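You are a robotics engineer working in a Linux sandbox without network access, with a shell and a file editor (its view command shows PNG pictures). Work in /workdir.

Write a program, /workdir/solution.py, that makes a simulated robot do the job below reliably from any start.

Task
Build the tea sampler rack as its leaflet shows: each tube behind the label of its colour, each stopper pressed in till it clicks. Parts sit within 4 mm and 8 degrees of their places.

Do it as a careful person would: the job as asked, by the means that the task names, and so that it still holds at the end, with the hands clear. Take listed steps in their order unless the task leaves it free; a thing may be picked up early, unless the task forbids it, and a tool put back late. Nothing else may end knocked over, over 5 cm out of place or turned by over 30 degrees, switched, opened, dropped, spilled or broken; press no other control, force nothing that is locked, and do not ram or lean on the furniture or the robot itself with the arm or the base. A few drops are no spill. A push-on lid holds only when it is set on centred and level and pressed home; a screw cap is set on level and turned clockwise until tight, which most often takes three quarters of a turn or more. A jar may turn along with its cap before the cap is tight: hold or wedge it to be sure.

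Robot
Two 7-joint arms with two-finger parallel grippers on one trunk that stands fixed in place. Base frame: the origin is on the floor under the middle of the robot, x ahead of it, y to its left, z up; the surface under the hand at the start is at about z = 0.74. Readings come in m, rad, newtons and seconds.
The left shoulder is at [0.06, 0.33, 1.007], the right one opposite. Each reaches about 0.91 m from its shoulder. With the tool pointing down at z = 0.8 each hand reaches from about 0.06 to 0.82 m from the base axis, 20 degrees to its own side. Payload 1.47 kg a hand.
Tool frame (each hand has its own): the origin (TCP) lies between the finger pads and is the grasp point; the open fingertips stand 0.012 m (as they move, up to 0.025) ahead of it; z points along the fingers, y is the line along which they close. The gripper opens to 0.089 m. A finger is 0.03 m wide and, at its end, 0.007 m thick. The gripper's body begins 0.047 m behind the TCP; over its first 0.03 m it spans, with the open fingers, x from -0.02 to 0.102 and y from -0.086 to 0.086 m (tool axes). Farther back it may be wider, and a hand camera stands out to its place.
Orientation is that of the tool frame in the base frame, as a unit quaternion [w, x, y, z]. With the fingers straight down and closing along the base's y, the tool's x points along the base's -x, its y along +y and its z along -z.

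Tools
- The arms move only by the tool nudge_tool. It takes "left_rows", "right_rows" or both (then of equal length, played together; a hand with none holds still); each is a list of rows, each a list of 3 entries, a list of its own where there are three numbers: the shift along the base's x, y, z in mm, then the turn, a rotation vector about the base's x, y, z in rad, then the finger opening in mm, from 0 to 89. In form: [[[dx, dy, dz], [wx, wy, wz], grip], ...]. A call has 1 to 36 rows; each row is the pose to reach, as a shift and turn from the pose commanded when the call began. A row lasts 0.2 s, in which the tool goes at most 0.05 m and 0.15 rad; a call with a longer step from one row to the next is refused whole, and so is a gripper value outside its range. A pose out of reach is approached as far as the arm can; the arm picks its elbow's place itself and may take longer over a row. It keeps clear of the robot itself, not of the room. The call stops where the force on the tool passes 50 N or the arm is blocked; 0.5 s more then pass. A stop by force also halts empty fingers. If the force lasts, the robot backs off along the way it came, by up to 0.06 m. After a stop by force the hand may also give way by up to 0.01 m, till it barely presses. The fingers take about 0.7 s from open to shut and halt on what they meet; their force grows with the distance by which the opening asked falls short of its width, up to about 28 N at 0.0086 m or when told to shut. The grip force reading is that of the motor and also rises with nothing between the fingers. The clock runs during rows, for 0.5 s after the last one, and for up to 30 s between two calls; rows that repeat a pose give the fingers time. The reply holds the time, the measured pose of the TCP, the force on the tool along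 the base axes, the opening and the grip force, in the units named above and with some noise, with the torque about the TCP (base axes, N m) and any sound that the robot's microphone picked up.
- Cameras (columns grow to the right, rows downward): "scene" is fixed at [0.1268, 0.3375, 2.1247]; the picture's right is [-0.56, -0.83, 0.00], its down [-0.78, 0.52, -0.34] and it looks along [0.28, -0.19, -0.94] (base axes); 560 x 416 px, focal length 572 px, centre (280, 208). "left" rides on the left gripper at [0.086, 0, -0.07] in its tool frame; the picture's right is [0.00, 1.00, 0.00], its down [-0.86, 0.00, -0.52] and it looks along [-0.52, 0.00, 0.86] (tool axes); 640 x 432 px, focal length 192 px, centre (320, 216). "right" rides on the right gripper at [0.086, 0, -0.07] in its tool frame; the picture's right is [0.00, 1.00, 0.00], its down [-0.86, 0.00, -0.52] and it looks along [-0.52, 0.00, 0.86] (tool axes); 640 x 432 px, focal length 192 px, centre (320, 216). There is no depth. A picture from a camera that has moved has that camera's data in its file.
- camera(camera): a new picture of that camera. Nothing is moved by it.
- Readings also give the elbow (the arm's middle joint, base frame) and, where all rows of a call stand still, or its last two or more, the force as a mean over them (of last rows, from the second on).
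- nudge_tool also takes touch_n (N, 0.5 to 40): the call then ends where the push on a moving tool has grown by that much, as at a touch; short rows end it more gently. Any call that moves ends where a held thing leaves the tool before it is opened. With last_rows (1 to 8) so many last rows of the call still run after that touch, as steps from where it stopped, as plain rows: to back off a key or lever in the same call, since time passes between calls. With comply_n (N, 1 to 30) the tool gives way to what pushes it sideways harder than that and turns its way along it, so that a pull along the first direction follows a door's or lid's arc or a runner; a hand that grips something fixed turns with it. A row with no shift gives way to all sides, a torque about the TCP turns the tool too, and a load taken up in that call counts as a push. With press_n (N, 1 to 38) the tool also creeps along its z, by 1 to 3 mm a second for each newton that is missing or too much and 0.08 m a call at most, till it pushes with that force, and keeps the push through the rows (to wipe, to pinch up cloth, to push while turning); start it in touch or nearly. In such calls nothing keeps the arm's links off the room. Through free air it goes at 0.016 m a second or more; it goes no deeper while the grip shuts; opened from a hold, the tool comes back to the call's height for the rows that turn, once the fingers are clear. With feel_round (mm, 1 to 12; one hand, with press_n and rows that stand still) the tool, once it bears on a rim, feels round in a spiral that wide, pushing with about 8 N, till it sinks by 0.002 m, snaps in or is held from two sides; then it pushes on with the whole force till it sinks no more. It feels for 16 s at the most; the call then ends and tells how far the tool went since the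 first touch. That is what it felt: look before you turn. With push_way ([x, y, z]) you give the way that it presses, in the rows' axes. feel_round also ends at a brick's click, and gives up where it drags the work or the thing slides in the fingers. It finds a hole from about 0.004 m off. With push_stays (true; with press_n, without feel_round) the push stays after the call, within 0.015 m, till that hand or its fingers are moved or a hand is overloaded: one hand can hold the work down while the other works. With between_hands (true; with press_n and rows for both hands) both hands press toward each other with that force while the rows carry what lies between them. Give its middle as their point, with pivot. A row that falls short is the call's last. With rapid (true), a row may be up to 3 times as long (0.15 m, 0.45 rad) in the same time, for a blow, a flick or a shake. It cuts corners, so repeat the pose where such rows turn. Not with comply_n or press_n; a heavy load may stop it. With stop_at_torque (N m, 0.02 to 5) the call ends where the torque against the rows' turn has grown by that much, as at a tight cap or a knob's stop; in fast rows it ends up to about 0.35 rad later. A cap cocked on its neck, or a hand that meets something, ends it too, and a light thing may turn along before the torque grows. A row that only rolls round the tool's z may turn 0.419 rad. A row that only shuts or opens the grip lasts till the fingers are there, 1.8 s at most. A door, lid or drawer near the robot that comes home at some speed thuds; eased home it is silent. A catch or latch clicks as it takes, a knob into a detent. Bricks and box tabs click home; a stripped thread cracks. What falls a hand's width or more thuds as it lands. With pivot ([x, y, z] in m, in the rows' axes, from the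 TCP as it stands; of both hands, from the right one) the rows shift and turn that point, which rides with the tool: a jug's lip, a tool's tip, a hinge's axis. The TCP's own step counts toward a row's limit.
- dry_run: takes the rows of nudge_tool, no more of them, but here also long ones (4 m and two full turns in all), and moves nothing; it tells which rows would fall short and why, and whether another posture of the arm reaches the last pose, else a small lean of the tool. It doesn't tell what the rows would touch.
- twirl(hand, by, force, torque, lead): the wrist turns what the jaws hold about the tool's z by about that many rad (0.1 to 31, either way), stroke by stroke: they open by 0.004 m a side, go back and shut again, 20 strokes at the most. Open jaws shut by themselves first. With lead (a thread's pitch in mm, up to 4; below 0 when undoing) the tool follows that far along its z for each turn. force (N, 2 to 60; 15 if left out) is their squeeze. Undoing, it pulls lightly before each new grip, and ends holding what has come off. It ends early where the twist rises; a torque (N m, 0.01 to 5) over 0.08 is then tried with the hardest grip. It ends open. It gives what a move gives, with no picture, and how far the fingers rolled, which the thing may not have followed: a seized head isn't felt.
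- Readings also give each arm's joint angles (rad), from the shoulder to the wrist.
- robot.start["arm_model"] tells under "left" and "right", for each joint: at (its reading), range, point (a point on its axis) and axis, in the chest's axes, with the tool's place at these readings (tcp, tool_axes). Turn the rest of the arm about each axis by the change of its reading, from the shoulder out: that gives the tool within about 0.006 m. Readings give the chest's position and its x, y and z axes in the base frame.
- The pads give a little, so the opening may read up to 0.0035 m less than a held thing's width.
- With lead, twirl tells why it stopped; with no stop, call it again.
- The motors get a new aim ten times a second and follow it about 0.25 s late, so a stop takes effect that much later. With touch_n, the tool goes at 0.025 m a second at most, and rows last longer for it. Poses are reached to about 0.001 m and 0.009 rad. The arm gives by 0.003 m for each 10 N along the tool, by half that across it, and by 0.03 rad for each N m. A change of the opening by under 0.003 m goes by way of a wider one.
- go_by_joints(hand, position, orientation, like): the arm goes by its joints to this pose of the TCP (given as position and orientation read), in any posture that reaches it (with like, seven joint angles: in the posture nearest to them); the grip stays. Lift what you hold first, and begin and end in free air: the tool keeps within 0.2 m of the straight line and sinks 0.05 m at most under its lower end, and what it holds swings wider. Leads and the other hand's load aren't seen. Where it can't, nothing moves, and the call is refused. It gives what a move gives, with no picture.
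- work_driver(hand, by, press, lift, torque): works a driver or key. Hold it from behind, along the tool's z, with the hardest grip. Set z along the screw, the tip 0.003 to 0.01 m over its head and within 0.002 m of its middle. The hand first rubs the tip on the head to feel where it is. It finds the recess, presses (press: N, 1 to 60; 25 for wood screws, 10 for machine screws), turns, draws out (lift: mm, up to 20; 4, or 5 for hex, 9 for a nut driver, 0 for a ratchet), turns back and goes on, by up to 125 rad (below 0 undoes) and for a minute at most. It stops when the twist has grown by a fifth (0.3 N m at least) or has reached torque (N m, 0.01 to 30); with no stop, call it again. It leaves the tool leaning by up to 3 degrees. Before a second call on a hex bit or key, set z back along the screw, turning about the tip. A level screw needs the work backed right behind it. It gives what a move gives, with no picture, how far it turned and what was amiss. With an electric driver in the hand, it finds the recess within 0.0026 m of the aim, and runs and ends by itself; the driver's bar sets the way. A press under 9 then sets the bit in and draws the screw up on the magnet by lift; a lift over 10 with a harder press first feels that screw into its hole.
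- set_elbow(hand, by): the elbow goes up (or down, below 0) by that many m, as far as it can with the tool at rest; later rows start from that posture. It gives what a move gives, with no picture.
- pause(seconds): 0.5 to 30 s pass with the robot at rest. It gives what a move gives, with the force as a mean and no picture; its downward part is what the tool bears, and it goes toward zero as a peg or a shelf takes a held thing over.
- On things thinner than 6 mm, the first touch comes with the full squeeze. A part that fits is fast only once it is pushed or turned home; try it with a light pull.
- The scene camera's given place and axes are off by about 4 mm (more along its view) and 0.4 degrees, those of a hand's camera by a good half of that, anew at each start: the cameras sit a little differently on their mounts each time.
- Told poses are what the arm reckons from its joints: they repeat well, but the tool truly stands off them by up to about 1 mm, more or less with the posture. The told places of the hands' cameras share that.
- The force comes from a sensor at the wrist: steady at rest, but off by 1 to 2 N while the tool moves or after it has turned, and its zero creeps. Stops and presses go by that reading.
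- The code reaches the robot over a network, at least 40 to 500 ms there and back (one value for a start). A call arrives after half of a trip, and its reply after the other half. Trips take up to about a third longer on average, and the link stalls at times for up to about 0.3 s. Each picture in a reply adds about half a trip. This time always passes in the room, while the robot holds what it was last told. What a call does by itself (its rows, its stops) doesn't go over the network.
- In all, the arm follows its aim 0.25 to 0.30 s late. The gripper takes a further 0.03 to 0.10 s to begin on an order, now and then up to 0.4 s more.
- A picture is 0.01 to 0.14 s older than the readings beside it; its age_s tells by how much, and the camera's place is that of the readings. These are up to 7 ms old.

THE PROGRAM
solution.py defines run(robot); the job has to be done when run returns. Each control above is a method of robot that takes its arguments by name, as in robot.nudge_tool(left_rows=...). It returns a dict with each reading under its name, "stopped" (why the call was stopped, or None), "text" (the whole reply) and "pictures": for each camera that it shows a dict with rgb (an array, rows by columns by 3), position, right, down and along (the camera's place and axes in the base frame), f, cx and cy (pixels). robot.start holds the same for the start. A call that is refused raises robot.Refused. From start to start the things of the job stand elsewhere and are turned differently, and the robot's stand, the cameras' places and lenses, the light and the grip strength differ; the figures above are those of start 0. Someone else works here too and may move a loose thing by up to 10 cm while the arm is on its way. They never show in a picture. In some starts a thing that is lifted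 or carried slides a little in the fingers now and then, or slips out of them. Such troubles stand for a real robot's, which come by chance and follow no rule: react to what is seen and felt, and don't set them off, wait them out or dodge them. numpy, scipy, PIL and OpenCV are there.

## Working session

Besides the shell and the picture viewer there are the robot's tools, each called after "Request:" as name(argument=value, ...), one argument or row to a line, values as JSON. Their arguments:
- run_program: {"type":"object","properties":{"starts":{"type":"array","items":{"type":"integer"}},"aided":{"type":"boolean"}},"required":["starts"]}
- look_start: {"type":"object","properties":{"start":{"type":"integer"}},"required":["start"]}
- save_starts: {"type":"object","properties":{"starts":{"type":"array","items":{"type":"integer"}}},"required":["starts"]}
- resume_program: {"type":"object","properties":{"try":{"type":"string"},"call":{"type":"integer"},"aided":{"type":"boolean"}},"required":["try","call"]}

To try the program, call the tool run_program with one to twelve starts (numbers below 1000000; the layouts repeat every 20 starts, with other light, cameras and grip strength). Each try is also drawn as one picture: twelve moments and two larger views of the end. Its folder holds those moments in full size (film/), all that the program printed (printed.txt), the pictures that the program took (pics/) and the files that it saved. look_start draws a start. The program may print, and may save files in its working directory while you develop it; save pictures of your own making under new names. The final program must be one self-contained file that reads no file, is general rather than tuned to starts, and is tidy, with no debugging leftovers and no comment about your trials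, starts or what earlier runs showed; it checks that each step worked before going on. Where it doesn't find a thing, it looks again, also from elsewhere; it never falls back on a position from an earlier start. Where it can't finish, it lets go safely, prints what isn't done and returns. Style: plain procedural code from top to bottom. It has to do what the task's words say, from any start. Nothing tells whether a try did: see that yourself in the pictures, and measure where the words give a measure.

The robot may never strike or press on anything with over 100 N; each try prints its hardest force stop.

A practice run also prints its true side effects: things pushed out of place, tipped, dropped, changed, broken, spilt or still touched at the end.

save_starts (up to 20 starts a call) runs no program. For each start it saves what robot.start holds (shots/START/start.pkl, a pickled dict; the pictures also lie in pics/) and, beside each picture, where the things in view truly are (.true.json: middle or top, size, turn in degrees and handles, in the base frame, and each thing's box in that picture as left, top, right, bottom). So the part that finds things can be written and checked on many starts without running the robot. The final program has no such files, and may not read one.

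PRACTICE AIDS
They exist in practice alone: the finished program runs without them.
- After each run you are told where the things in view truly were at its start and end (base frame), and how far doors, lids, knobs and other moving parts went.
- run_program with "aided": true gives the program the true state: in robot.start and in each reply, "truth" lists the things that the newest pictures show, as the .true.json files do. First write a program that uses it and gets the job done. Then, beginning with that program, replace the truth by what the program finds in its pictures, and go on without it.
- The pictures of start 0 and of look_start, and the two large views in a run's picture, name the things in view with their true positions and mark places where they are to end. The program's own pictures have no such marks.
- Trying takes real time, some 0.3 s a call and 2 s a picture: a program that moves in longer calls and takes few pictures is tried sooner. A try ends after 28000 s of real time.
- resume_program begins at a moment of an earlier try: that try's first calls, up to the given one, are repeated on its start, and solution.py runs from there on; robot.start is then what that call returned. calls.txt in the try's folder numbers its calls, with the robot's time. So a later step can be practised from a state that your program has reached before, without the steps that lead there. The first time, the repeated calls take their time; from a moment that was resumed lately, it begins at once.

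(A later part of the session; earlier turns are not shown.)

```bash
cd /workdir/dev && ls -la && cat build.sh && wc -l p*.py && cat p0*.py p1*.py
```

```text
total 106032
drwxr-xr-x 3 agent agent      4096 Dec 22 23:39 .
drwxr-xr-x 9 agent agent      4096 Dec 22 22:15 ..
drwxr-xr-x 2 agent agent      4096 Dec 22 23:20 bak1
-rw-r--r-- 1 agent agent      1537 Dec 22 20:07 base.py
-rwxr-xr-x 1 agent agent       355 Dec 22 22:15 build.sh
-rw-r--r-- 1 agent agent      2253 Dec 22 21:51 c1.py
-rw-r--r-- 1 agent agent       703 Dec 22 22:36 calls.py
-rw-r--r-- 1 agent agent 108346728 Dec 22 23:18 cases.pkl
-rw-r--r-- 1 agent agent       774 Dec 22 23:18 cases.py
-rw-r--r-- 1 agent agent      1142 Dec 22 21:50 data.py
-rw-r--r-- 1 agent agent      3264 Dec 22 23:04 g2.py
-rw-r--r-- 1 agent agent      1292 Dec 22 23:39 g3.py
-rw-r--r-- 1 agent agent      3039 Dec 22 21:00 gather.py
-rw-r--r-- 1 agent agent      2153 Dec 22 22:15 log.py
-rw-r--r-- 1 agent agent       717 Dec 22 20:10 m1.py
-rw-r--r-- 1 agent agent      1360 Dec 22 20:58 m2.py
-rw-r--r-- 1 agent agent       700 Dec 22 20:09 mont.py
-rw-r--r-- 1 agent agent      2359 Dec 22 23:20 off.py
-rw-r--r-- 1 agent agent      2279 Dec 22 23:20 p0_head.py
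-rw-r--r-- 1 agent agent      4020 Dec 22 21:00 p1_motion.py
-rw-r--r-- 1 agent agent     24763 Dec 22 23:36 p2_vision.py
-rw-r--r-- 1 agent agent      7371 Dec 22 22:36 p3_plan.py
-rw-r--r-- 1 agent agent     18452 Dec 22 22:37 p4_task.py
-rw-r--r-- 1 agent agent       299 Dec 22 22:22 show.py
-rw-r--r-- 1 agent agent       558 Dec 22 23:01 slides.py
-rw-r--r-- 1 agent agent      1034 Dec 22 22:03 t1.py
-rw-r--r-- 1 agent agent      1040 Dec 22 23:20 t10.py
-rw-r--r-- 1 agent agent      1011 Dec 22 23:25 t11.py
-rw-r--r-- 1 agent agent       647 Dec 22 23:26 t12.py
-rw-r--r-- 1 agent agent      2114 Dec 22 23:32 t13.py
-rw-r--r-- 1 agent agent      1582 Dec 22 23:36 t14.py
-rw-r--r-- 1 agent agent      1806 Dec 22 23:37 t15.py
-rw-r--r-- 1 agent agent      1113 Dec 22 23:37 t16.py
-rw-r--r-- 1 agent agent      1542 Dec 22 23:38 t17.py
-rw-r--r-- 1 agent agent      1315 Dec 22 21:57 t2.py
-rw-r--r-- 1 agent agent       464 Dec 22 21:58 t3.py
-rw-r--r-- 1 agent agent      1180 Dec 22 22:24 t4.py
-rw-r--r-- 1 agent agent       768 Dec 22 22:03 t5.py
-rw-r--r-- 1 agent agent      1099 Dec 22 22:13 t6.py
-rw-r--r-- 1 agent agent      1188 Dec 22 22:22 t7.py
-rw-r--r-- 1 agent agent       550 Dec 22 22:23 t8.py
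-rw-r--r-- 1 agent agent      1011 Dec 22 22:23 t9.py
-rw-r--r-- 1 agent agent      1239 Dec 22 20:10 vis.py
-rw-r--r-- 1 agent agent       408 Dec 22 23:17 z1.py
-rw-r--r-- 1 agent agent       534 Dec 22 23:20 z2.py
-rw-r--r-- 1 agent agent       292 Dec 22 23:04 z3.py
#!/bin/sh
cd /workdir/dev
if [ "$1" = final ]; then cat p0_head.py p1_motion.py p2_vision.py p3_plan.py p4_task.py | grep -v '#D$' > ../solution.py
else cat p0_head.py p1_motion.py p2_vision.py p3_plan.py p4_task.py log.py > ../solution.py; fi
python3 -m py_compile ../solution.py && (python3 -m pyflakes ../solution.py 2>/dev/null; wc -l ../solution.py)
   45 p0_head.py
  108 p1_motion.py
  472 p2_vision.py
  150 p3_plan.py
  371 p4_task.py
 1146 total
"""Builds the tea sampler rack: posts, rail, tubes and stoppers, in the leaflet's order."""
import cv2
import numpy as np
from scipy.optimize import least_squares, linear_sum_assignment
from scipy.spatial.transform import Rotation

TABLE = 0.74
UP = np.array([0.0, 0.0, 1.0])
SIDE = {"left": 1, "right": -1}
OTHER = {"left": "right", "right": "left"}
SHOULDER = {"left": np.array([0.06, 0.33, 1.007]), "right": np.array([0.06, -0.33, 1.007])}

# The kit, in metres. A part's origin is the middle of its underside.
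SOCKETS = [(x, 0.0) for x in (-0.084, -0.042, 0.0, 0.042, 0.084)]
POST_HOLES = [(-0.1185, 0.0), (0.1185, 0.0)]
BLOCK_HOLES = [(0.06, 0.028), (0.03, -0.028), (0.0, 0.028), (-0.03, -0.028), (-0.06, 0.028)]
LABEL_OFFSET = -0.029
SIZE = {"foot": (0.270, 0.080, 0.022), "rail": (0.264, 0.042, 0.010), "block": (0.170, 0.106, 0.028),
        "post": (0.016, 0.016, 0.078), "stopper": (0.028, 0.028, 0.024), "tube": (0.025, 0.025, 0.115)}
HOLES = {"foot": [(*at, 0.01325) for at in SOCKETS] + [(*at, 0.0085) for at in POST_HOLES],
         "rail": [(*at, 0.0135) for at in SOCKETS] + [(*at, 0.0046) for at in POST_HOLES],
         "block": []}
# Round parts as cylinders of (from, to, radius, colour), the most telling one first.
ROUND = {"post": [(0.001, 0.063, 0.008, "beech"), (0.063, 0.076, 0.004, "beech")],
         "stopper": [(0.012, 0.0225, 0.0138, "walnut"), (0.002, 0.012, 0.010, "beech")],
         "tube": [(0.002, 0.075, 0.0115, "tea"), (0.075, 0.105, 0.0125, "band")]}
BAND = ROUND["tube"][1]
IN_BLOCK = 0.006
# The grasp point and the seat in the rack, as heights over the part's underside and over the table.
GRASP = {"post": 0.060, "rail": 0.026, "tube": 0.106, "stopper": 0.032}
SEAT = {"post": 0.008, "rail": 0.072, "tube": 0.008, "stopper": 0.1125}
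# How far a part goes in from where it first meets the rack.
DEPTH = {"post": 0.014, "rail": 0.014, "tube": 0.074, "stopper": 0.011}
# Colours as the logarithms of red to green and of green to blue.
COLOURS = {"red": (0.8, 0.08), "cream": (0.07, 0.05), "green": (-0.27, 0.37), "yellow": (0.22, 0.92),
           "blue": (-0.27, -0.25)}
CRUISE = TABLE + 0.15
WORK_AREA = ((0.12, -0.62), (0.84, 0.62))

state = {}


class Trouble(Exception):
    """A step did not work out and has to be begun again."""


# ---------------------------------------------------------------- geometry

def heading(yaw):
    return np.array([np.cos(yaw), np.sin(yaw), 0.0])


def at_height(point, z):
    return np.array([point[0], point[1], z])


def wrap(angle, period=2 * np.pi):
    return (angle + period / 2) % period - period / 2


def tool_axes(yaw, lean=0.0):
    """Fingers down, camera looking along yaw; a positive lean lifts the camera's side."""
    return Rotation.from_euler("ZY", [yaw, np.pi + lean]).as_matrix()


def fingertip(opening):
    """How far the fingertips stand ahead of the grasp point."""
    return np.sqrt(0.055 ** 2 - (opening / 2 - 0.009) ** 2) - 0.030


def bearing(hand, point):
    away = point - SHOULDER[hand]
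    return np.arctan2(away[1], away[0])


def wrist_turn(hand, point, yaw):
    """The last joint's turn from its stop, where the camera faces the shoulder."""
    return SIDE[hand] * (yaw - bearing(hand, point))


def longest_reach(z):
    return np.sqrt(0.635 ** 2 - (z + 0.247 - SHOULDER["left"][2]) ** 2) + 0.076


def spare_reach(hand, point):
    return longest_reach(point[2]) - np.hypot(*(point - SHOULDER[hand])[:2])


def within_reach(hand, point, spare=0.02):
    short = max(0.0, spare - spare_reach(hand, point))
    return point - short * heading(bearing(hand, point))


# ---------------------------------------------------------------- moving

def tool_pose(hand):
    reply = state["reply"]
    w, x, y, z = reply[hand + "_orientation"]
    return np.array(reply[hand + "_position"]), Rotation.from_quat([x, y, z, w]).as_matrix()


def opening(hand):
    return state["reply"][hand + "_opening"]


def start_arms(robot):
    state["reply"] = robot.start
    state["aim"] = {}
    for hand in SIDE:
        point, axes = tool_pose(hand)
        yaw = np.arctan2(-axes[1, 0], -axes[0, 0])
        turn = robot.start[hand + "_joint angles"][6] + np.pi
        yaw += 2 * np.pi * SIDE[hand] * round((turn - wrist_turn(hand, point, yaw)) / (2 * np.pi))
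        state["aim"][hand] = {"point": point, "axes": axes, "yaw": yaw, "lean": 0.0, "grip": opening(hand)}


def send(robot, hand, poses, **options):
    """One call through poses of (point, yaw, lean); keeps track of the commanded pose."""
    aim = state["aim"][hand]
    rows = []
    for point, yaw, lean in poses:
        turn = Rotation.from_matrix(tool_axes(yaw, lean) @ aim["axes"].T).as_rotvec()
        rows.append([(1000 * (point - aim["point"])).tolist(), turn.tolist(), float(1000 * aim["grip"])])
    reply = state["reply"] = robot.nudge_tool(**{hand + "_rows": rows}, **options)
    point, axes = tool_pose(hand)
    lag = [np.linalg.norm(point - p) + 0.1 * np.linalg.norm(axes - tool_axes(y, l)) for p, y, l in poses]
    goal, yaw, lean = poses[int(np.argmin(lag)) if reply["stopped"] else -1]
    aim.update(point=goal, axes=tool_axes(yaw, lean), yaw=yaw, lean=lean)
    if "row's line" in (reply["stopped"] or ""):
        aim["point"] = at_height(goal, point[2]) if np.hypot(*(point - goal)[:2]) < 0.003 else point
    elif reply["stopped"]:
        aim.update(point=point, axes=axes)
    return reply


def travel(robot, hand, stations, step=0.04, **options):
    """Goes in straight lines through stations of (point, yaw, lean), slowing down at each."""
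    aim = state["aim"][hand]
    last = (aim["point"], aim["yaw"], aim["lean"])
    poses = []
    for station in stations:
        shift, turn, tilt = station[0] - last[0], station[1] - last[1], station[2] - last[2]
        count = int(np.ceil(max(np.linalg.norm(shift) / step, np.hypot(turn, tilt) / 0.135, 1)))
        shares = np.cumsum([0.5] + [1] * (count - 1) + [0.5]) / count
        poses += [(last[0] + s * shift, last[1] + s * turn, last[2] + s * tilt) for s in shares]
        last = station
    while poses:
        count = sum(abs(yaw - aim["yaw"]) < 2.9 for _, yaw, _ in poses[:36])
        reply = send(robot, hand, poses[:count], **options)
        if reply["stopped"]:
            break
        poses = poses[count:]
    return reply
```

```bash
cd /workdir/dev && cat p2*.py
```

```text
# ---------------------------------------------------------------- pictures

def project(view, points):
    seen = (points - view["position"]) @ view["axes"]
    return view["centre"] + view["f"] * seen[..., :2] / np.maximum(seen[..., 2:], 1e-3)


def pixels_at(view, channel, spots):
    """A channel's values at these pixels; NaN outside the picture and where it is blanked out."""
    flat = np.nan_to_num(spots, nan=-9).astype(np.float32).reshape(-1, 2)
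    rows = np.resize(np.vstack([flat, [[0, 0]]]).astype(np.float32), (len(flat) // 1024 + 1, 1024, 2))
    values, mask = (cv2.remap(view[name], rows, None, cv2.INTER_LINEAR, borderValue=np.nan) for name in (channel, "mask"))
    return (values * mask).ravel()[:len(flat)].reshape(spots.shape[:-1])


def sample(view, channel, points):
    return pixels_at(view, channel, project(view, points))


def place_camera(view, correction):
    position, axes = view["told"]
    view["position"] = position + axes @ correction[:3]
    view["axes"] = axes @ Rotation.from_rotvec(correction[3:]).as_matrix()


def blank_out(view, points):
    if ((points - view["position"]) @ view["axes"][:, 2]).min() > 0.005:
        hull = cv2.convexHull(np.round(np.clip(project(view, points), -5000, 5000)).astype(np.int32))
        cv2.fillConvexPoly(view["mask"], hull, np.nan)


def hide_gripper(view, hand):
    point, axes = tool_pose(hand)
    half, tip = opening(hand) / 2, fingertip(opening(hand))
    pad = [(half - 0.001, tip + 0.002), (half + 0.010, tip + 0.002), (half - 0.001, tip - 0.048), (half + 0.016, tip - 0.04)]
    link = [(half, tip - 0.04), (half + 0.02, tip - 0.04), (half + 0.046, -0.047), (half + 0.046, -0.065), (0.0, -0.065)]
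    for side in (1, -1):
        for shape in (pad, link):
            blank_out(view, point + np.array([(x, side * y, z) for y, z in shape for x in (-0.017, 0.017)]) @ axes.T)
    view["mask"][355:] = np.nan


def plane_grid(low, high, z, step):
    x, y = np.meshgrid(np.arange(low[0], high[0], step), np.arange(low[1], high[1], step))
    return np.stack([x, y, np.full_like(x, z)], -1)


def ramp(values, none, full):
    return np.clip((values - none) / (full - none), 0, 1)


def develop(picture, hand):
    """A view: the camera's place and the picture in colours that make the table plain white."""
    axes = np.column_stack([picture["right"], picture["down"], picture["along"]])
    view = {"told": (np.array(picture["position"]), axes), "f": picture["f"],
            "centre": np.array([picture["cx"], picture["cy"]]) - 0.5}
    place_camera(view, state["correction"][hand])
    rgb = picture["rgb"].astype(np.float32) + 1
    view["mask"] = np.ones(rgb.shape[:2], np.float32)
    hide_gripper(view, hand)
    spots = plane_grid((0.25, -0.45), (0.6, 0.45), TABLE, 0.008).reshape(-1, 3)
    table = np.stack([sample({**view, "raw": channel}, "raw", spots) for channel in cv2.split(rgb)], -1)
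    table = table[~np.isnan(table[:, 0])]
    if hand not in state["white"]:
        state["white"][hand] = np.median(table / table[:, 1:2], axis=0)
    table = table / state["white"][hand]
    plain = table[np.ptp(table, axis=1) < 0.08 * table[:, 1], 1]
    rgb /= state["white"][hand] * (np.percentile(plain, 60) if len(plain) > 50 else np.median(rgb))
    red, green, blue = cv2.split(rgb ** 2.2)  # blur shifts no edge in linear light
    view.update(rgb=rgb, light=green, pale=2 * red - blue, warm=rgb[..., 0] - rgb[..., 2])
    red, green, blue = cv2.split(cv2.GaussianBlur(rgb, (3, 3), 0.7))
    hue, warmth = (green - blue) / np.maximum(red - blue, 0.01), (red - blue) / (red + blue + 0.1)
    view["wood"] = ramp(warmth, 0.06, 0.15)
    view["walnut"] = ramp(warmth - 0.06 * ramp(green, 0.75, 0.55), 0.025, 0.07) * ramp(hue, 0.08, 0.17) * ramp(hue, 0.44, 0.38)
    view["beech"] = view["wood"] * ramp(hue, 0.38, 0.44) * ramp(hue, 0.74, 0.68)
    view["tea"] = np.maximum(ramp((green - blue) / (green + blue + 0.1), 0.025, 0.06) * ramp(hue, 0.62, 0.75),
                             ramp(green, 0.7, 0.55) * ramp(warmth, 0.015, 0.045) * ramp(warmth, 0.21, 0.17))
    view["shade"] = -np.log(np.clip(green, 0.3, 1.3))
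    view["vivid"] = np.minimum(2 * (abs(red - green) + abs(green - blue)) / (red + green + blue), 1)
    for name, (to_green, to_blue) in COLOURS.items():
        miss = (np.log(red / green) - to_green) ** 2 + (np.log(green / blue) - to_blue) ** 2
        view[name] = np.exp(-miss / (0.02 + 0.1 * (to_green ** 2 + to_blue ** 2)))
    view["cream"] *= ramp(green, 0.7, 1.2)
    return view


def look(robot, hand):
    return develop(robot.camera(camera=hand)["pictures"][hand], hand)


# ---------------------------------------------------------------- shapes of the parts

def unit(vectors):
    return vectors / (np.linalg.norm(vectors, axis=-1, keepdims=True) + 1e-12)


def dot(a, b):
    return np.sum(a * b, axis=-1, keepdims=True)


def make_part(kind, origin, yaw=0.0, tilt=0.0):
    return {"kind": kind, "origin": np.array(origin), "axes": Rotation.from_euler("ZY", [yaw, tilt]).as_matrix()}


def on_part(part, x, y, z=0.0):
    return part["origin"] + np.stack(np.broadcast_arrays(x, y, z), -1) @ part["axes"].T


def yaw_of(part):
    return np.arctan2(part["axes"][1, 0], part["axes"][0, 0])


def crosses(eye, points, origin, axis, cylinder):
    """Where along each line of sight (0 at the eye, 1 at its point) it enters the cylinder; inf if it misses."""
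    low, high, radius, _ = cylinder
    start, sight = eye - origin, points - eye
    level, climb = dot(start, axis), dot(sight, axis) + 1e-12
    start, sight = start - level * axis, sight - climb * axis
    nearest = -dot(start, sight) / (dot(sight, sight) + 1e-12)
    miss = start + nearest * sight
    inside = radius ** 2 - dot(miss, miss)
    half = np.sqrt(np.maximum(inside, 0) / (dot(sight, sight) + 1e-12))
    ends = (low - level) / climb, (high - level) / climb
    enter, leave = np.maximum(nearest - half, np.minimum(*ends)), np.minimum(nearest + half, np.maximum(*ends))
    return np.where((inside > 0) & (enter < leave), enter, np.inf)[..., 0]


def round_outline(eye, kind, origin, axis, cylinder, spacing):
    """Points on the outline of one cylinder of round parts and their outward normals; NaN where another covers it."""
    low, high, radius, colour = cylinder
    origin, axis = origin[..., None, :], axis[..., None, :]
    level = dot(eye - origin, axis)
    toward = eye - origin - level * axis
    front = unit(toward)
    aside = np.cross(axis, front)
    graze = np.arccos(np.minimum(radius / np.sqrt(dot(toward, toward) + 1e-12), 1))
    arc = np.linspace(-0.85, 0.85, int(2.7 * radius / spacing) + 2)[:, None]
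    run = np.linspace(low + 0.002, high - 0.002, int((high - low) / spacing) + 1)[:, None]
    strokes = [(side * graze, run, 0) for side in (1, -1)]
    for height, end in ((low, -1), (high, 1)):
        shows_face = (end * (level - height) > 0) & (colour != "band")
        strokes.append((np.where(shows_face, np.pi + arc * (np.pi - graze), arc * graze), height, end))
    points, normals = [], []
    for angle, height, end in strokes:
        outward = np.cos(angle) * front + np.sin(angle) * aside
        points.append(origin + height * axis + radius * outward)
        normal = unit(np.cross(np.cross(axis, outward) if end else axis, points[-1] - eye))
        normals.append(normal * np.sign(dot(normal, end * axis if end else outward)))
    points, normals = np.concatenate(points, -2), np.concatenate(normals, -2)
    for other in ROUND[kind]:
        if other != cylinder and colour != "band":
            normals[np.isfinite(crosses(eye, points + 0.001 * normals, origin, axis, other))] = np.nan
    return points, normals


def slab_outline(eye, part):
    """Points on the rims of a flat part's upper face and their normals, which point off that face."""
    length, width, height = SIZE[part["kind"]]
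    spots, offs = [], []
    for x, y, radius in HOLES[part["kind"]]:
        for angle in np.linspace(0, 2 * np.pi, int(radius / 0.0006), endpoint=False):
            spots.append(np.array([x, y, height]) + radius * heading(angle))
            offs.append(-heading(angle))
    if part["kind"] != "foot":
        for side in (1, -1):
            for x in np.arange(0.005 - length / 2, length / 2 - 0.004, 0.005):
                spots.append((x, side * width / 2, height))
                offs.append((0, side, 0))
            if part["kind"] == "rail" and 0.01 < side * (eye - part["origin"]) @ part["axes"][:, 0] - length / 2:
                continue  # its end face would pass for the upper face
            for y in np.arange(0.004 - width / 2, width / 2 - 0.003, 0.003):
                spots.append((side * length / 2, y, height))
                offs.append((side, 0, 0))
    points, off = on_part(part, *np.transpose(spots)), np.array(offs) @ part["axes"].T
    normals = unit(np.cross(np.cross(part["axes"][:, 2], off), points - eye))
    return points, normals * np.sign(dot(normals, off))


def outline(view, part):
    if part["kind"] in HOLES:
        return slab_outline(view["position"], part)
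    strokes = [round_outline(view["position"], part["kind"], part["origin"], part["axes"][:, 2], cylinder, 0.002)
               for cylinder in ROUND[part["kind"]]]
    return tuple(np.concatenate(stroke) for stroke in zip(*strokes))


def corners(part, margin=0.0):
    """Points whose hull holds the part."""
    length, width, height = SIZE[part["kind"]]
    if part["kind"] in HOLES:
        rim = [(a * (length / 2 + margin), b * (width / 2 + margin)) for a in (1, -1) for b in (1, -1)]
    else:
        rim = [(width / 2 + margin) * heading(angle)[:2] for angle in np.arange(12) * np.pi / 6]
    return on_part(part, *np.transpose([(x, y, z) for x, y in rim for z in (-margin, height + margin)]))


def without(view, parts, above=TABLE):
    """The view with everything blanked out that these parts, from that height up, may hide."""
    view = {**view, "mask": view["mask"].copy()}
    for part in parts:
        points = corners(part, 0.002)
        if points[:, 2].max() > above + 0.003:
            points[:, 2] = np.maximum(points[:, 2], above)
            blank_out(view, points)
    return view


# ---------------------------------------------------------------- fitting a part to the edges in pictures

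EDGE_CHANNEL = {"foot": "light", "rail": "pale", "block": "pale", "post": "warm", "stopper": "warm"}


def find_edges(view, part, reach):
    """Outline points (in the part's frame), the edge pixels found for them, their normals, and how many were sought."""
    points, normals = outline(view, part)
    spots, across = project(view, points), unit(normals @ view["axes"][:, :2])
    pixels = max(reach * view["f"] / np.linalg.norm(points - view["position"], axis=1).mean(), 1.5)
    steps = np.arange(-np.ceil(pixels) - 2, np.ceil(pixels) + 2.1, 0.5)
    profile = pixels_at(view, EDGE_CHANNEL[part["kind"]], spots[:, None] + steps[:, None] * across[:, None])
    usable = ~np.isnan(profile).any(axis=1)
    if usable.sum() < 8:
        return np.zeros((0, 3)), np.zeros((0, 2)), np.zeros((0, 2)), 0
    profile, points, spots, across = profile[usable], points[usable], spots[usable], across[usable]
    fall = profile[:, :-3] + profile[:, 1:-2] - profile[:, 2:-1] - profile[:, 3:]
    middles = steps[:-3] + 0.75
    best = np.argmax((fall * np.exp(-0.3 * (middles / pixels) ** 2))[:, 1:-1], axis=1) + 1
    before, peak, after = (fall[np.arange(len(fall)), best + k] for k in (-1, 0, 1))
    offset = middles[best] + 0.25 * np.clip((after - before) / (2 * peak - before - after + 1e-9), -1, 1)
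    clear = peak > max(0.02, 0.15 * np.median(peak))
    local = (points - part["origin"]) @ part["axes"]
    return local[clear], (spots + offset[:, None] * across)[clear], across[clear], usable.sum()


def shifted(part, change):
    """The part moved by change[:3] and turned about its origin by change[3:]."""
    return {**part, "origin": part["origin"] + change[:3], "axes": Rotation.from_rotvec(change[3:]).as_matrix() @ part["axes"]}


def edge_misfit(view, part, edges):
    local, spots, across, _ = edges
    return dot(project(view, on_part(part, *local.T)) - spots, across)[:, 0]


def fit(views, part, freedoms=None, reaches=(0.005, 0.003, 0.0015)):
    """Moves the part onto its edges; tells how many of them were in sight and what share of those agree."""
    if freedoms is None:
        freedoms = np.eye(6)[[0, 1, 5] if part["kind"] in HOLES else [0, 1]]
    for reach in reaches:
        found = [find_edges(view, part, reach) for view in views]
        sought = sum(edges[3] for edges in found)
        if sought < 12:
            return {**part, "sought": sought, "agree": 0.0}

        def misfit(amounts):
            moved = shifted(part, amounts @ freedoms)
            return np.concatenate([edge_misfit(view, moved, edges) for view, edges in zip(views, found)])

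        result = least_squares(lambda amounts: np.append(misfit(amounts), 30 * amounts), np.zeros(len(freedoms)),
                               loss="cauchy", f_scale=max(0.5, 300 * reach), x_scale=0.001, max_nfev=12)
        slack = 0.5 + 0.0006 * views[0]["f"] / np.linalg.norm(part["origin"] - views[0]["position"])
        agree = np.sum(np.abs(misfit(result.x)) < slack) / sought
        part = shifted(part, result.x @ freedoms)
    return {**part, "sought": sought, "agree": agree}


def calibrate(hand, views, foot):
    """Finds how the camera sits on its mount from views of the foot out of different directions."""
    spread = np.array([0.002] * 3 + [0.004] * 3)
    freedoms = np.eye(6)[[0, 1, 5]]
    for reach in (0.004, 0.002):
        found = [find_edges(view, fit([view], foot), reach) for view in views]

        def misfit(amounts):
            for view in views:
                place_camera(view, amounts[:6])
            moved = shifted(foot, amounts[6:] @ freedoms)
            errors = [edge_misfit(view, moved, edges) for view, edges in zip(views, found)]
            return np.concatenate(errors + [np.tile(0.3 * amounts[:6] / spread, 20)])

        start = np.append(state["correction"][hand], np.zeros(3))
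        amounts = least_squares(misfit, start, loss="soft_l1", f_scale=0.5, x_scale=0.001).x
        misfit(amounts)
        state["correction"][hand] = amounts[:6]
        foot = shifted(foot, amounts[6:] @ freedoms)
    return foot


# ---------------------------------------------------------------- finding parts anywhere on the table

def mean_seen(values, axis=0):
    seen = ~np.isnan(values)
    return np.where(seen, values, 0).sum(axis) / np.maximum(seen.sum(axis), 1)


def peaks(scores, places, apart, least, most):
    """Indices of the best scores whose places lie apart."""
    chosen = []
    for index in np.argsort(-scores):
        if scores[index] < least or len(chosen) == most:
            break
        if all(np.linalg.norm(places[index] - places[other]) > apart for other in chosen):
            chosen.append(index)
    return chosen


def slab_pattern(kind, x, y):
    """Regions of a flat part's upper face, each with the channel that shows it and a weight."""
    length, width, _ = SIZE[kind]
    outside = np.maximum(abs(x) - length / 2, abs(y) - width / 2)
    from_hole = np.min([np.hypot(x - a, y - b) - r for a, b, r in HOLES[kind]] + [np.ones_like(x)], axis=0)
    if kind == "foot":
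        labels = np.any([(abs(x - a) < 0.015) & (abs(y - LABEL_OFFSET) < 0.007) for a, _ in SOCKETS], axis=0)
        plain = (outside < -0.002) & (from_hole > 0.002) & (y > -0.018)
        return [("shade", from_hole < -0.002, 1), ("shade", plain, -1), ("wood", plain, -1), ("vivid", labels, 1), ("vivid", plain, -1)]
    regions = [("wood", (outside < -0.002) & (from_hole > 0.002), 1), ("wood", (outside > 0.008) & (outside < 0.025), -1.5)]
    if kind == "rail":
        regions += [("shade", (outside < -0.002) & (from_hole > 0.002), -0.6), ("shade", from_hole < -0.003, 0.6)]
    return regions


def scan_for_slab(views, kind, z=TABLE):
    """Likely poses of a flat part, the best first."""
    step = 0.003
    grid = plane_grid(*WORK_AREA, z + SIZE[kind][2], step)
    y, x = step * np.mgrid[-52:53, -52:53]
    channels = {name for name, _, _ in slab_pattern(kind, x, y)}
    maps = {name: mean_seen(np.array([sample(view, name, grid) for view in views])).astype(np.float32) for name in channels}
    best, best_yaw = np.full(grid.shape[:2], -np.inf), np.zeros(grid.shape[:2])
    for yaw in np.arange(0, 2 * np.pi if kind == "foot" else np.pi, 0.05):
        regions = slab_pattern(kind, x * np.cos(yaw) + y * np.sin(yaw), y * np.cos(yaw) - x * np.sin(yaw))
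        score = sum(cv2.filter2D(maps[name], -1, sum(w * mask / mask.sum() for n, mask, w in regions if n == name).astype(np.float32))
                    for name in channels)
        best_yaw[score > best] = yaw
        best = np.maximum(best, score)
    places = grid.reshape(-1, 3)
    return [{**make_part(kind, at_height(places[i], z), best_yaw.flat[i]), "score": best.flat[i]}
            for i in peaks(best.ravel(), places, 0.015, 0.2, 8)]


def channel_of(part, cylinder):
    return part["colour"] if cylinder is BAND else cylinder[3]


def round_score(views, part, origins, axes):
    """How well a round part at these poses fills its outline with its colours, and nothing beyond."""
    scores, weights = [], []
    for view in views:
        contrast = []
        for cylinder in ROUND[part["kind"]]:
            channel = channel_of(part, cylinder)
            points, normals = round_outline(view["position"], part["kind"], origins, axes, cylinder, 0.008)
            margin = 0.001 + np.linalg.norm(points - view["position"], axis=-1, keepdims=True) * 1.2 / view["f"]
            inside, outside = points - np.minimum(margin, 0.003) * normals, points + 1.3 * margin * normals
            entries = [crosses(view["position"], inside, origins[..., None, :], axes[..., None, :], each) for each in ROUND[part["kind"]]]
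            in_front = np.argmin(entries, 0) == ROUND[part["kind"]].index(cylinder)
            contrast.append(np.where(in_front, sample(view, channel, inside) - sample(view, channel, outside), np.nan))
        contrast = np.concatenate(contrast, -1)
        scores.append(np.maximum(mean_seen(contrast, -1), 0) ** 2)
        weights.append(np.mean(~np.isnan(contrast), -1))
    return np.sum(np.multiply(scores, weights), 0) / np.maximum(np.sum(weights, 0), 0.4 * np.sqrt(len(views)))


def score_of(views, part):
    return round_score(views, part, part["origin"], part["axes"][:, 2])


def refine(views, part, first, second):
    """Moves a round part by up to these two changes either way to where it scores best."""
    changes = np.array([a * first + b * second for a in np.linspace(-1, 1, 15) for b in np.linspace(-1, 1, 15)])
    axes = Rotation.from_rotvec(changes[:, 3:]).apply(part["axes"][:, 2])
    scores = round_score(views, part, part["origin"] + changes[:, :3], axes)
    weights = np.exp(25 * (scores - scores.max()))
    return {**shifted(part, weights @ changes / weights.sum()), "score": scores.max()}


def scan_for_upright(views, kind, area=WORK_AREA):
    """Likely places of posts or stoppers that stand on the table, the best first."""
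    low, high, _, colour = ROUND[kind][0]
    origins = plane_grid(*area, TABLE, 0.0025).reshape(-1, 3)
    origins = origins[mean_seen(np.array([sample(view, colour, origins + (low + high) / 2 * UP) for view in views])) > 0.6]
    scores = round_score(views, {"kind": kind}, origins, UP)
    return [{**make_part(kind, origins[i]), "score": scores[i]} for i in peaks(scores, origins, 0.02, 0.2, 12)]


def blobs(views, channel, radius, area):
    """Places on or over the table that have this colour and about this size in the views."""
    spots = np.concatenate([plane_grid(*area, z, 0.005).reshape(-1, 3) for z in np.arange(TABLE + 0.008, TABLE + 0.14, 0.005)])
    fill = np.array([sample(view, channel, spots) for view in views])
    spots = spots[(mean_seen(fill) > 0.6) & (np.nansum(fill, 0) > 1.3)]
    ring = np.array([heading(angle)[:2] for angle in np.arange(8) * np.pi / 4])
    contrast = 0
    for view in views:
        size = radius * view["f"] / np.linalg.norm(spots - view["position"], axis=1)[:, None, None]
        inner, outer = (pixels_at(view, channel, project(view, spots)[:, None] + scale * size * ring) for scale in (0.5, 1.8))
        contrast = contrast + np.maximum(mean_seen(inner - outer, 1), 0)
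    lying = spots[:, 2] < TABLE + radius + 0.003
    return spots[peaks(contrast * lying, spots, 0.02, 0.5, 5) + peaks(contrast * ~lying, spots, 0.02, 0.5, 6)]


def best_pose_near(views, part, spot, cylinder):
    """Breeds guesses at the pose of a round part that has this cylinder at about this spot."""
    chance = np.random.default_rng(0)
    length = SIZE[part["kind"]][2]
    axes = unit(chance.normal(size=(1500, 3)))
    middles = spot + 0.003 * chance.normal(size=axes.shape) + (length / 2 - chance.uniform(*cylinder[:2], (len(axes), 1))) * axes
    for spread in 0.82 ** np.arange(12):
        scores = round_score(views, part, middles - length / 2 * axes, axes)
        best = np.argsort(-scores)[:15]
        parents = np.repeat(best, 20)
        noise = spread * chance.normal(size=(3, len(parents), 3))
        noise[:, ::20] = 0
        middles = middles[parents] + 0.003 * noise[0] + 0.1 * length * noise[1, :, :1] * axes[parents]
        axes = unit(axes[parents] + 0.008 / length * noise[2])
        turned = np.arange(len(axes)) % 5 == 1
        middles[turned] += (sum(ROUND[part["kind"]][0][:2]) - length) * axes[turned]
        axes[turned] *= -1
    pose = make_part(part["kind"], middles[0] - length / 2 * axes[0], np.arctan2(axes[0, 1], axes[0, 0]), np.arccos(axes[0, 2]))
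    return {**pose, "colour": part.get("colour"), "score": scores.max()}


def scan_for_strays(views, part, area):
    """Likely poses, in any attitude, of a round part like this one, the best first."""
    found = [best_pose_near(views, part, spot, cylinder) for cylinder in ROUND[part["kind"]] if cylinder[2] > 0.005
             for spot in blobs(views, channel_of(part, cylinder), cylinder[2], area)]
    return sorted(found, key=lambda pose: -pose["score"])


def band_votes(views, tube, others):
    """How much the tube's band looks like each of the colours."""
    totals, weight = np.zeros(len(COLOURS)), 0.1
    for view in views:
        middle = on_part(tube, 0, 0, np.mean(BAND[:2]))
        toward = (view["position"] - middle) @ tube["axes"]
        nearer = [other for other in others if np.linalg.norm(other["origin"] - view["position"]) < np.linalg.norm(tube["origin"] - view["position"])]
        angle, height = np.meshgrid(np.arctan2(toward[1], toward[0]) + np.linspace(-1, 1, 7), np.linspace(BAND[0] + 0.004, BAND[1] - 0.004, 5))
        points = on_part(tube, 0.0125 * np.cos(angle), 0.0125 * np.sin(angle), height)
        open_view = without(view, nearer, middle[2] - 0.015)
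        votes = np.array([sample(open_view, name, points).ravel() for name in COLOURS])
        share = np.mean(~np.isnan(votes)) * min(3 * np.hypot(*unit(toward)[:2]), 1) ** 2
        totals, weight = totals + share * mean_seen(votes, 1), weight + share
    return totals / weight


def tube_in(block, hole):
    return {**make_part("tube", on_part(block, *hole, IN_BLOCK), yaw_of(block)), "hole": hole}


def find_block(views):
    """The block, and those tubes that stand in it, each with its colour."""
    best = (0.0, None, [])
    for guess in scan_for_slab(views, "block"):
        for turn in (0, np.pi):
            block = make_part("block", guess["origin"], yaw_of(guess) + turn)
            tubes = [tube_in(block, hole) for hole in BLOCK_HOLES]
            block = fit([without(view, tubes, TABLE + SIZE["block"][2]) for view in views], block, reaches=(0.01, 0.005, 0.002))
            tubes = [tube_in(block, hole) for hole in BLOCK_HOLES]
            votes = np.array([band_votes(views, tube, tubes) for tube in tubes])
            pairs = list(zip(*linear_sum_assignment(-votes)))
            score = block["agree"] + guess["score"] + 2 * np.mean([votes[pair] for pair in pairs])
            if score > best[0]:
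                best = (score, block, [{**tubes[i], "colour": list(COLOURS)[k], "vote": votes[i, k]} for i, k in pairs if votes[i, k] > 0.15])
    return best[1:]


def read_labels(views, foot):
    """The colour of the label in front of each socket."""
    x, y = np.meshgrid(np.linspace(-0.015, 0.015, 11), LABEL_OFFSET + np.linspace(-0.006, 0.006, 5))
    votes = [[mean_seen(np.ravel([sample(view, name, on_part(foot, at + x, y, SIZE["foot"][2])) for view in views]))
              for name in COLOURS] for at, _ in SOCKETS]
    return [list(COLOURS)[k] for k in linear_sum_assignment(-np.array(votes))[1]]
```

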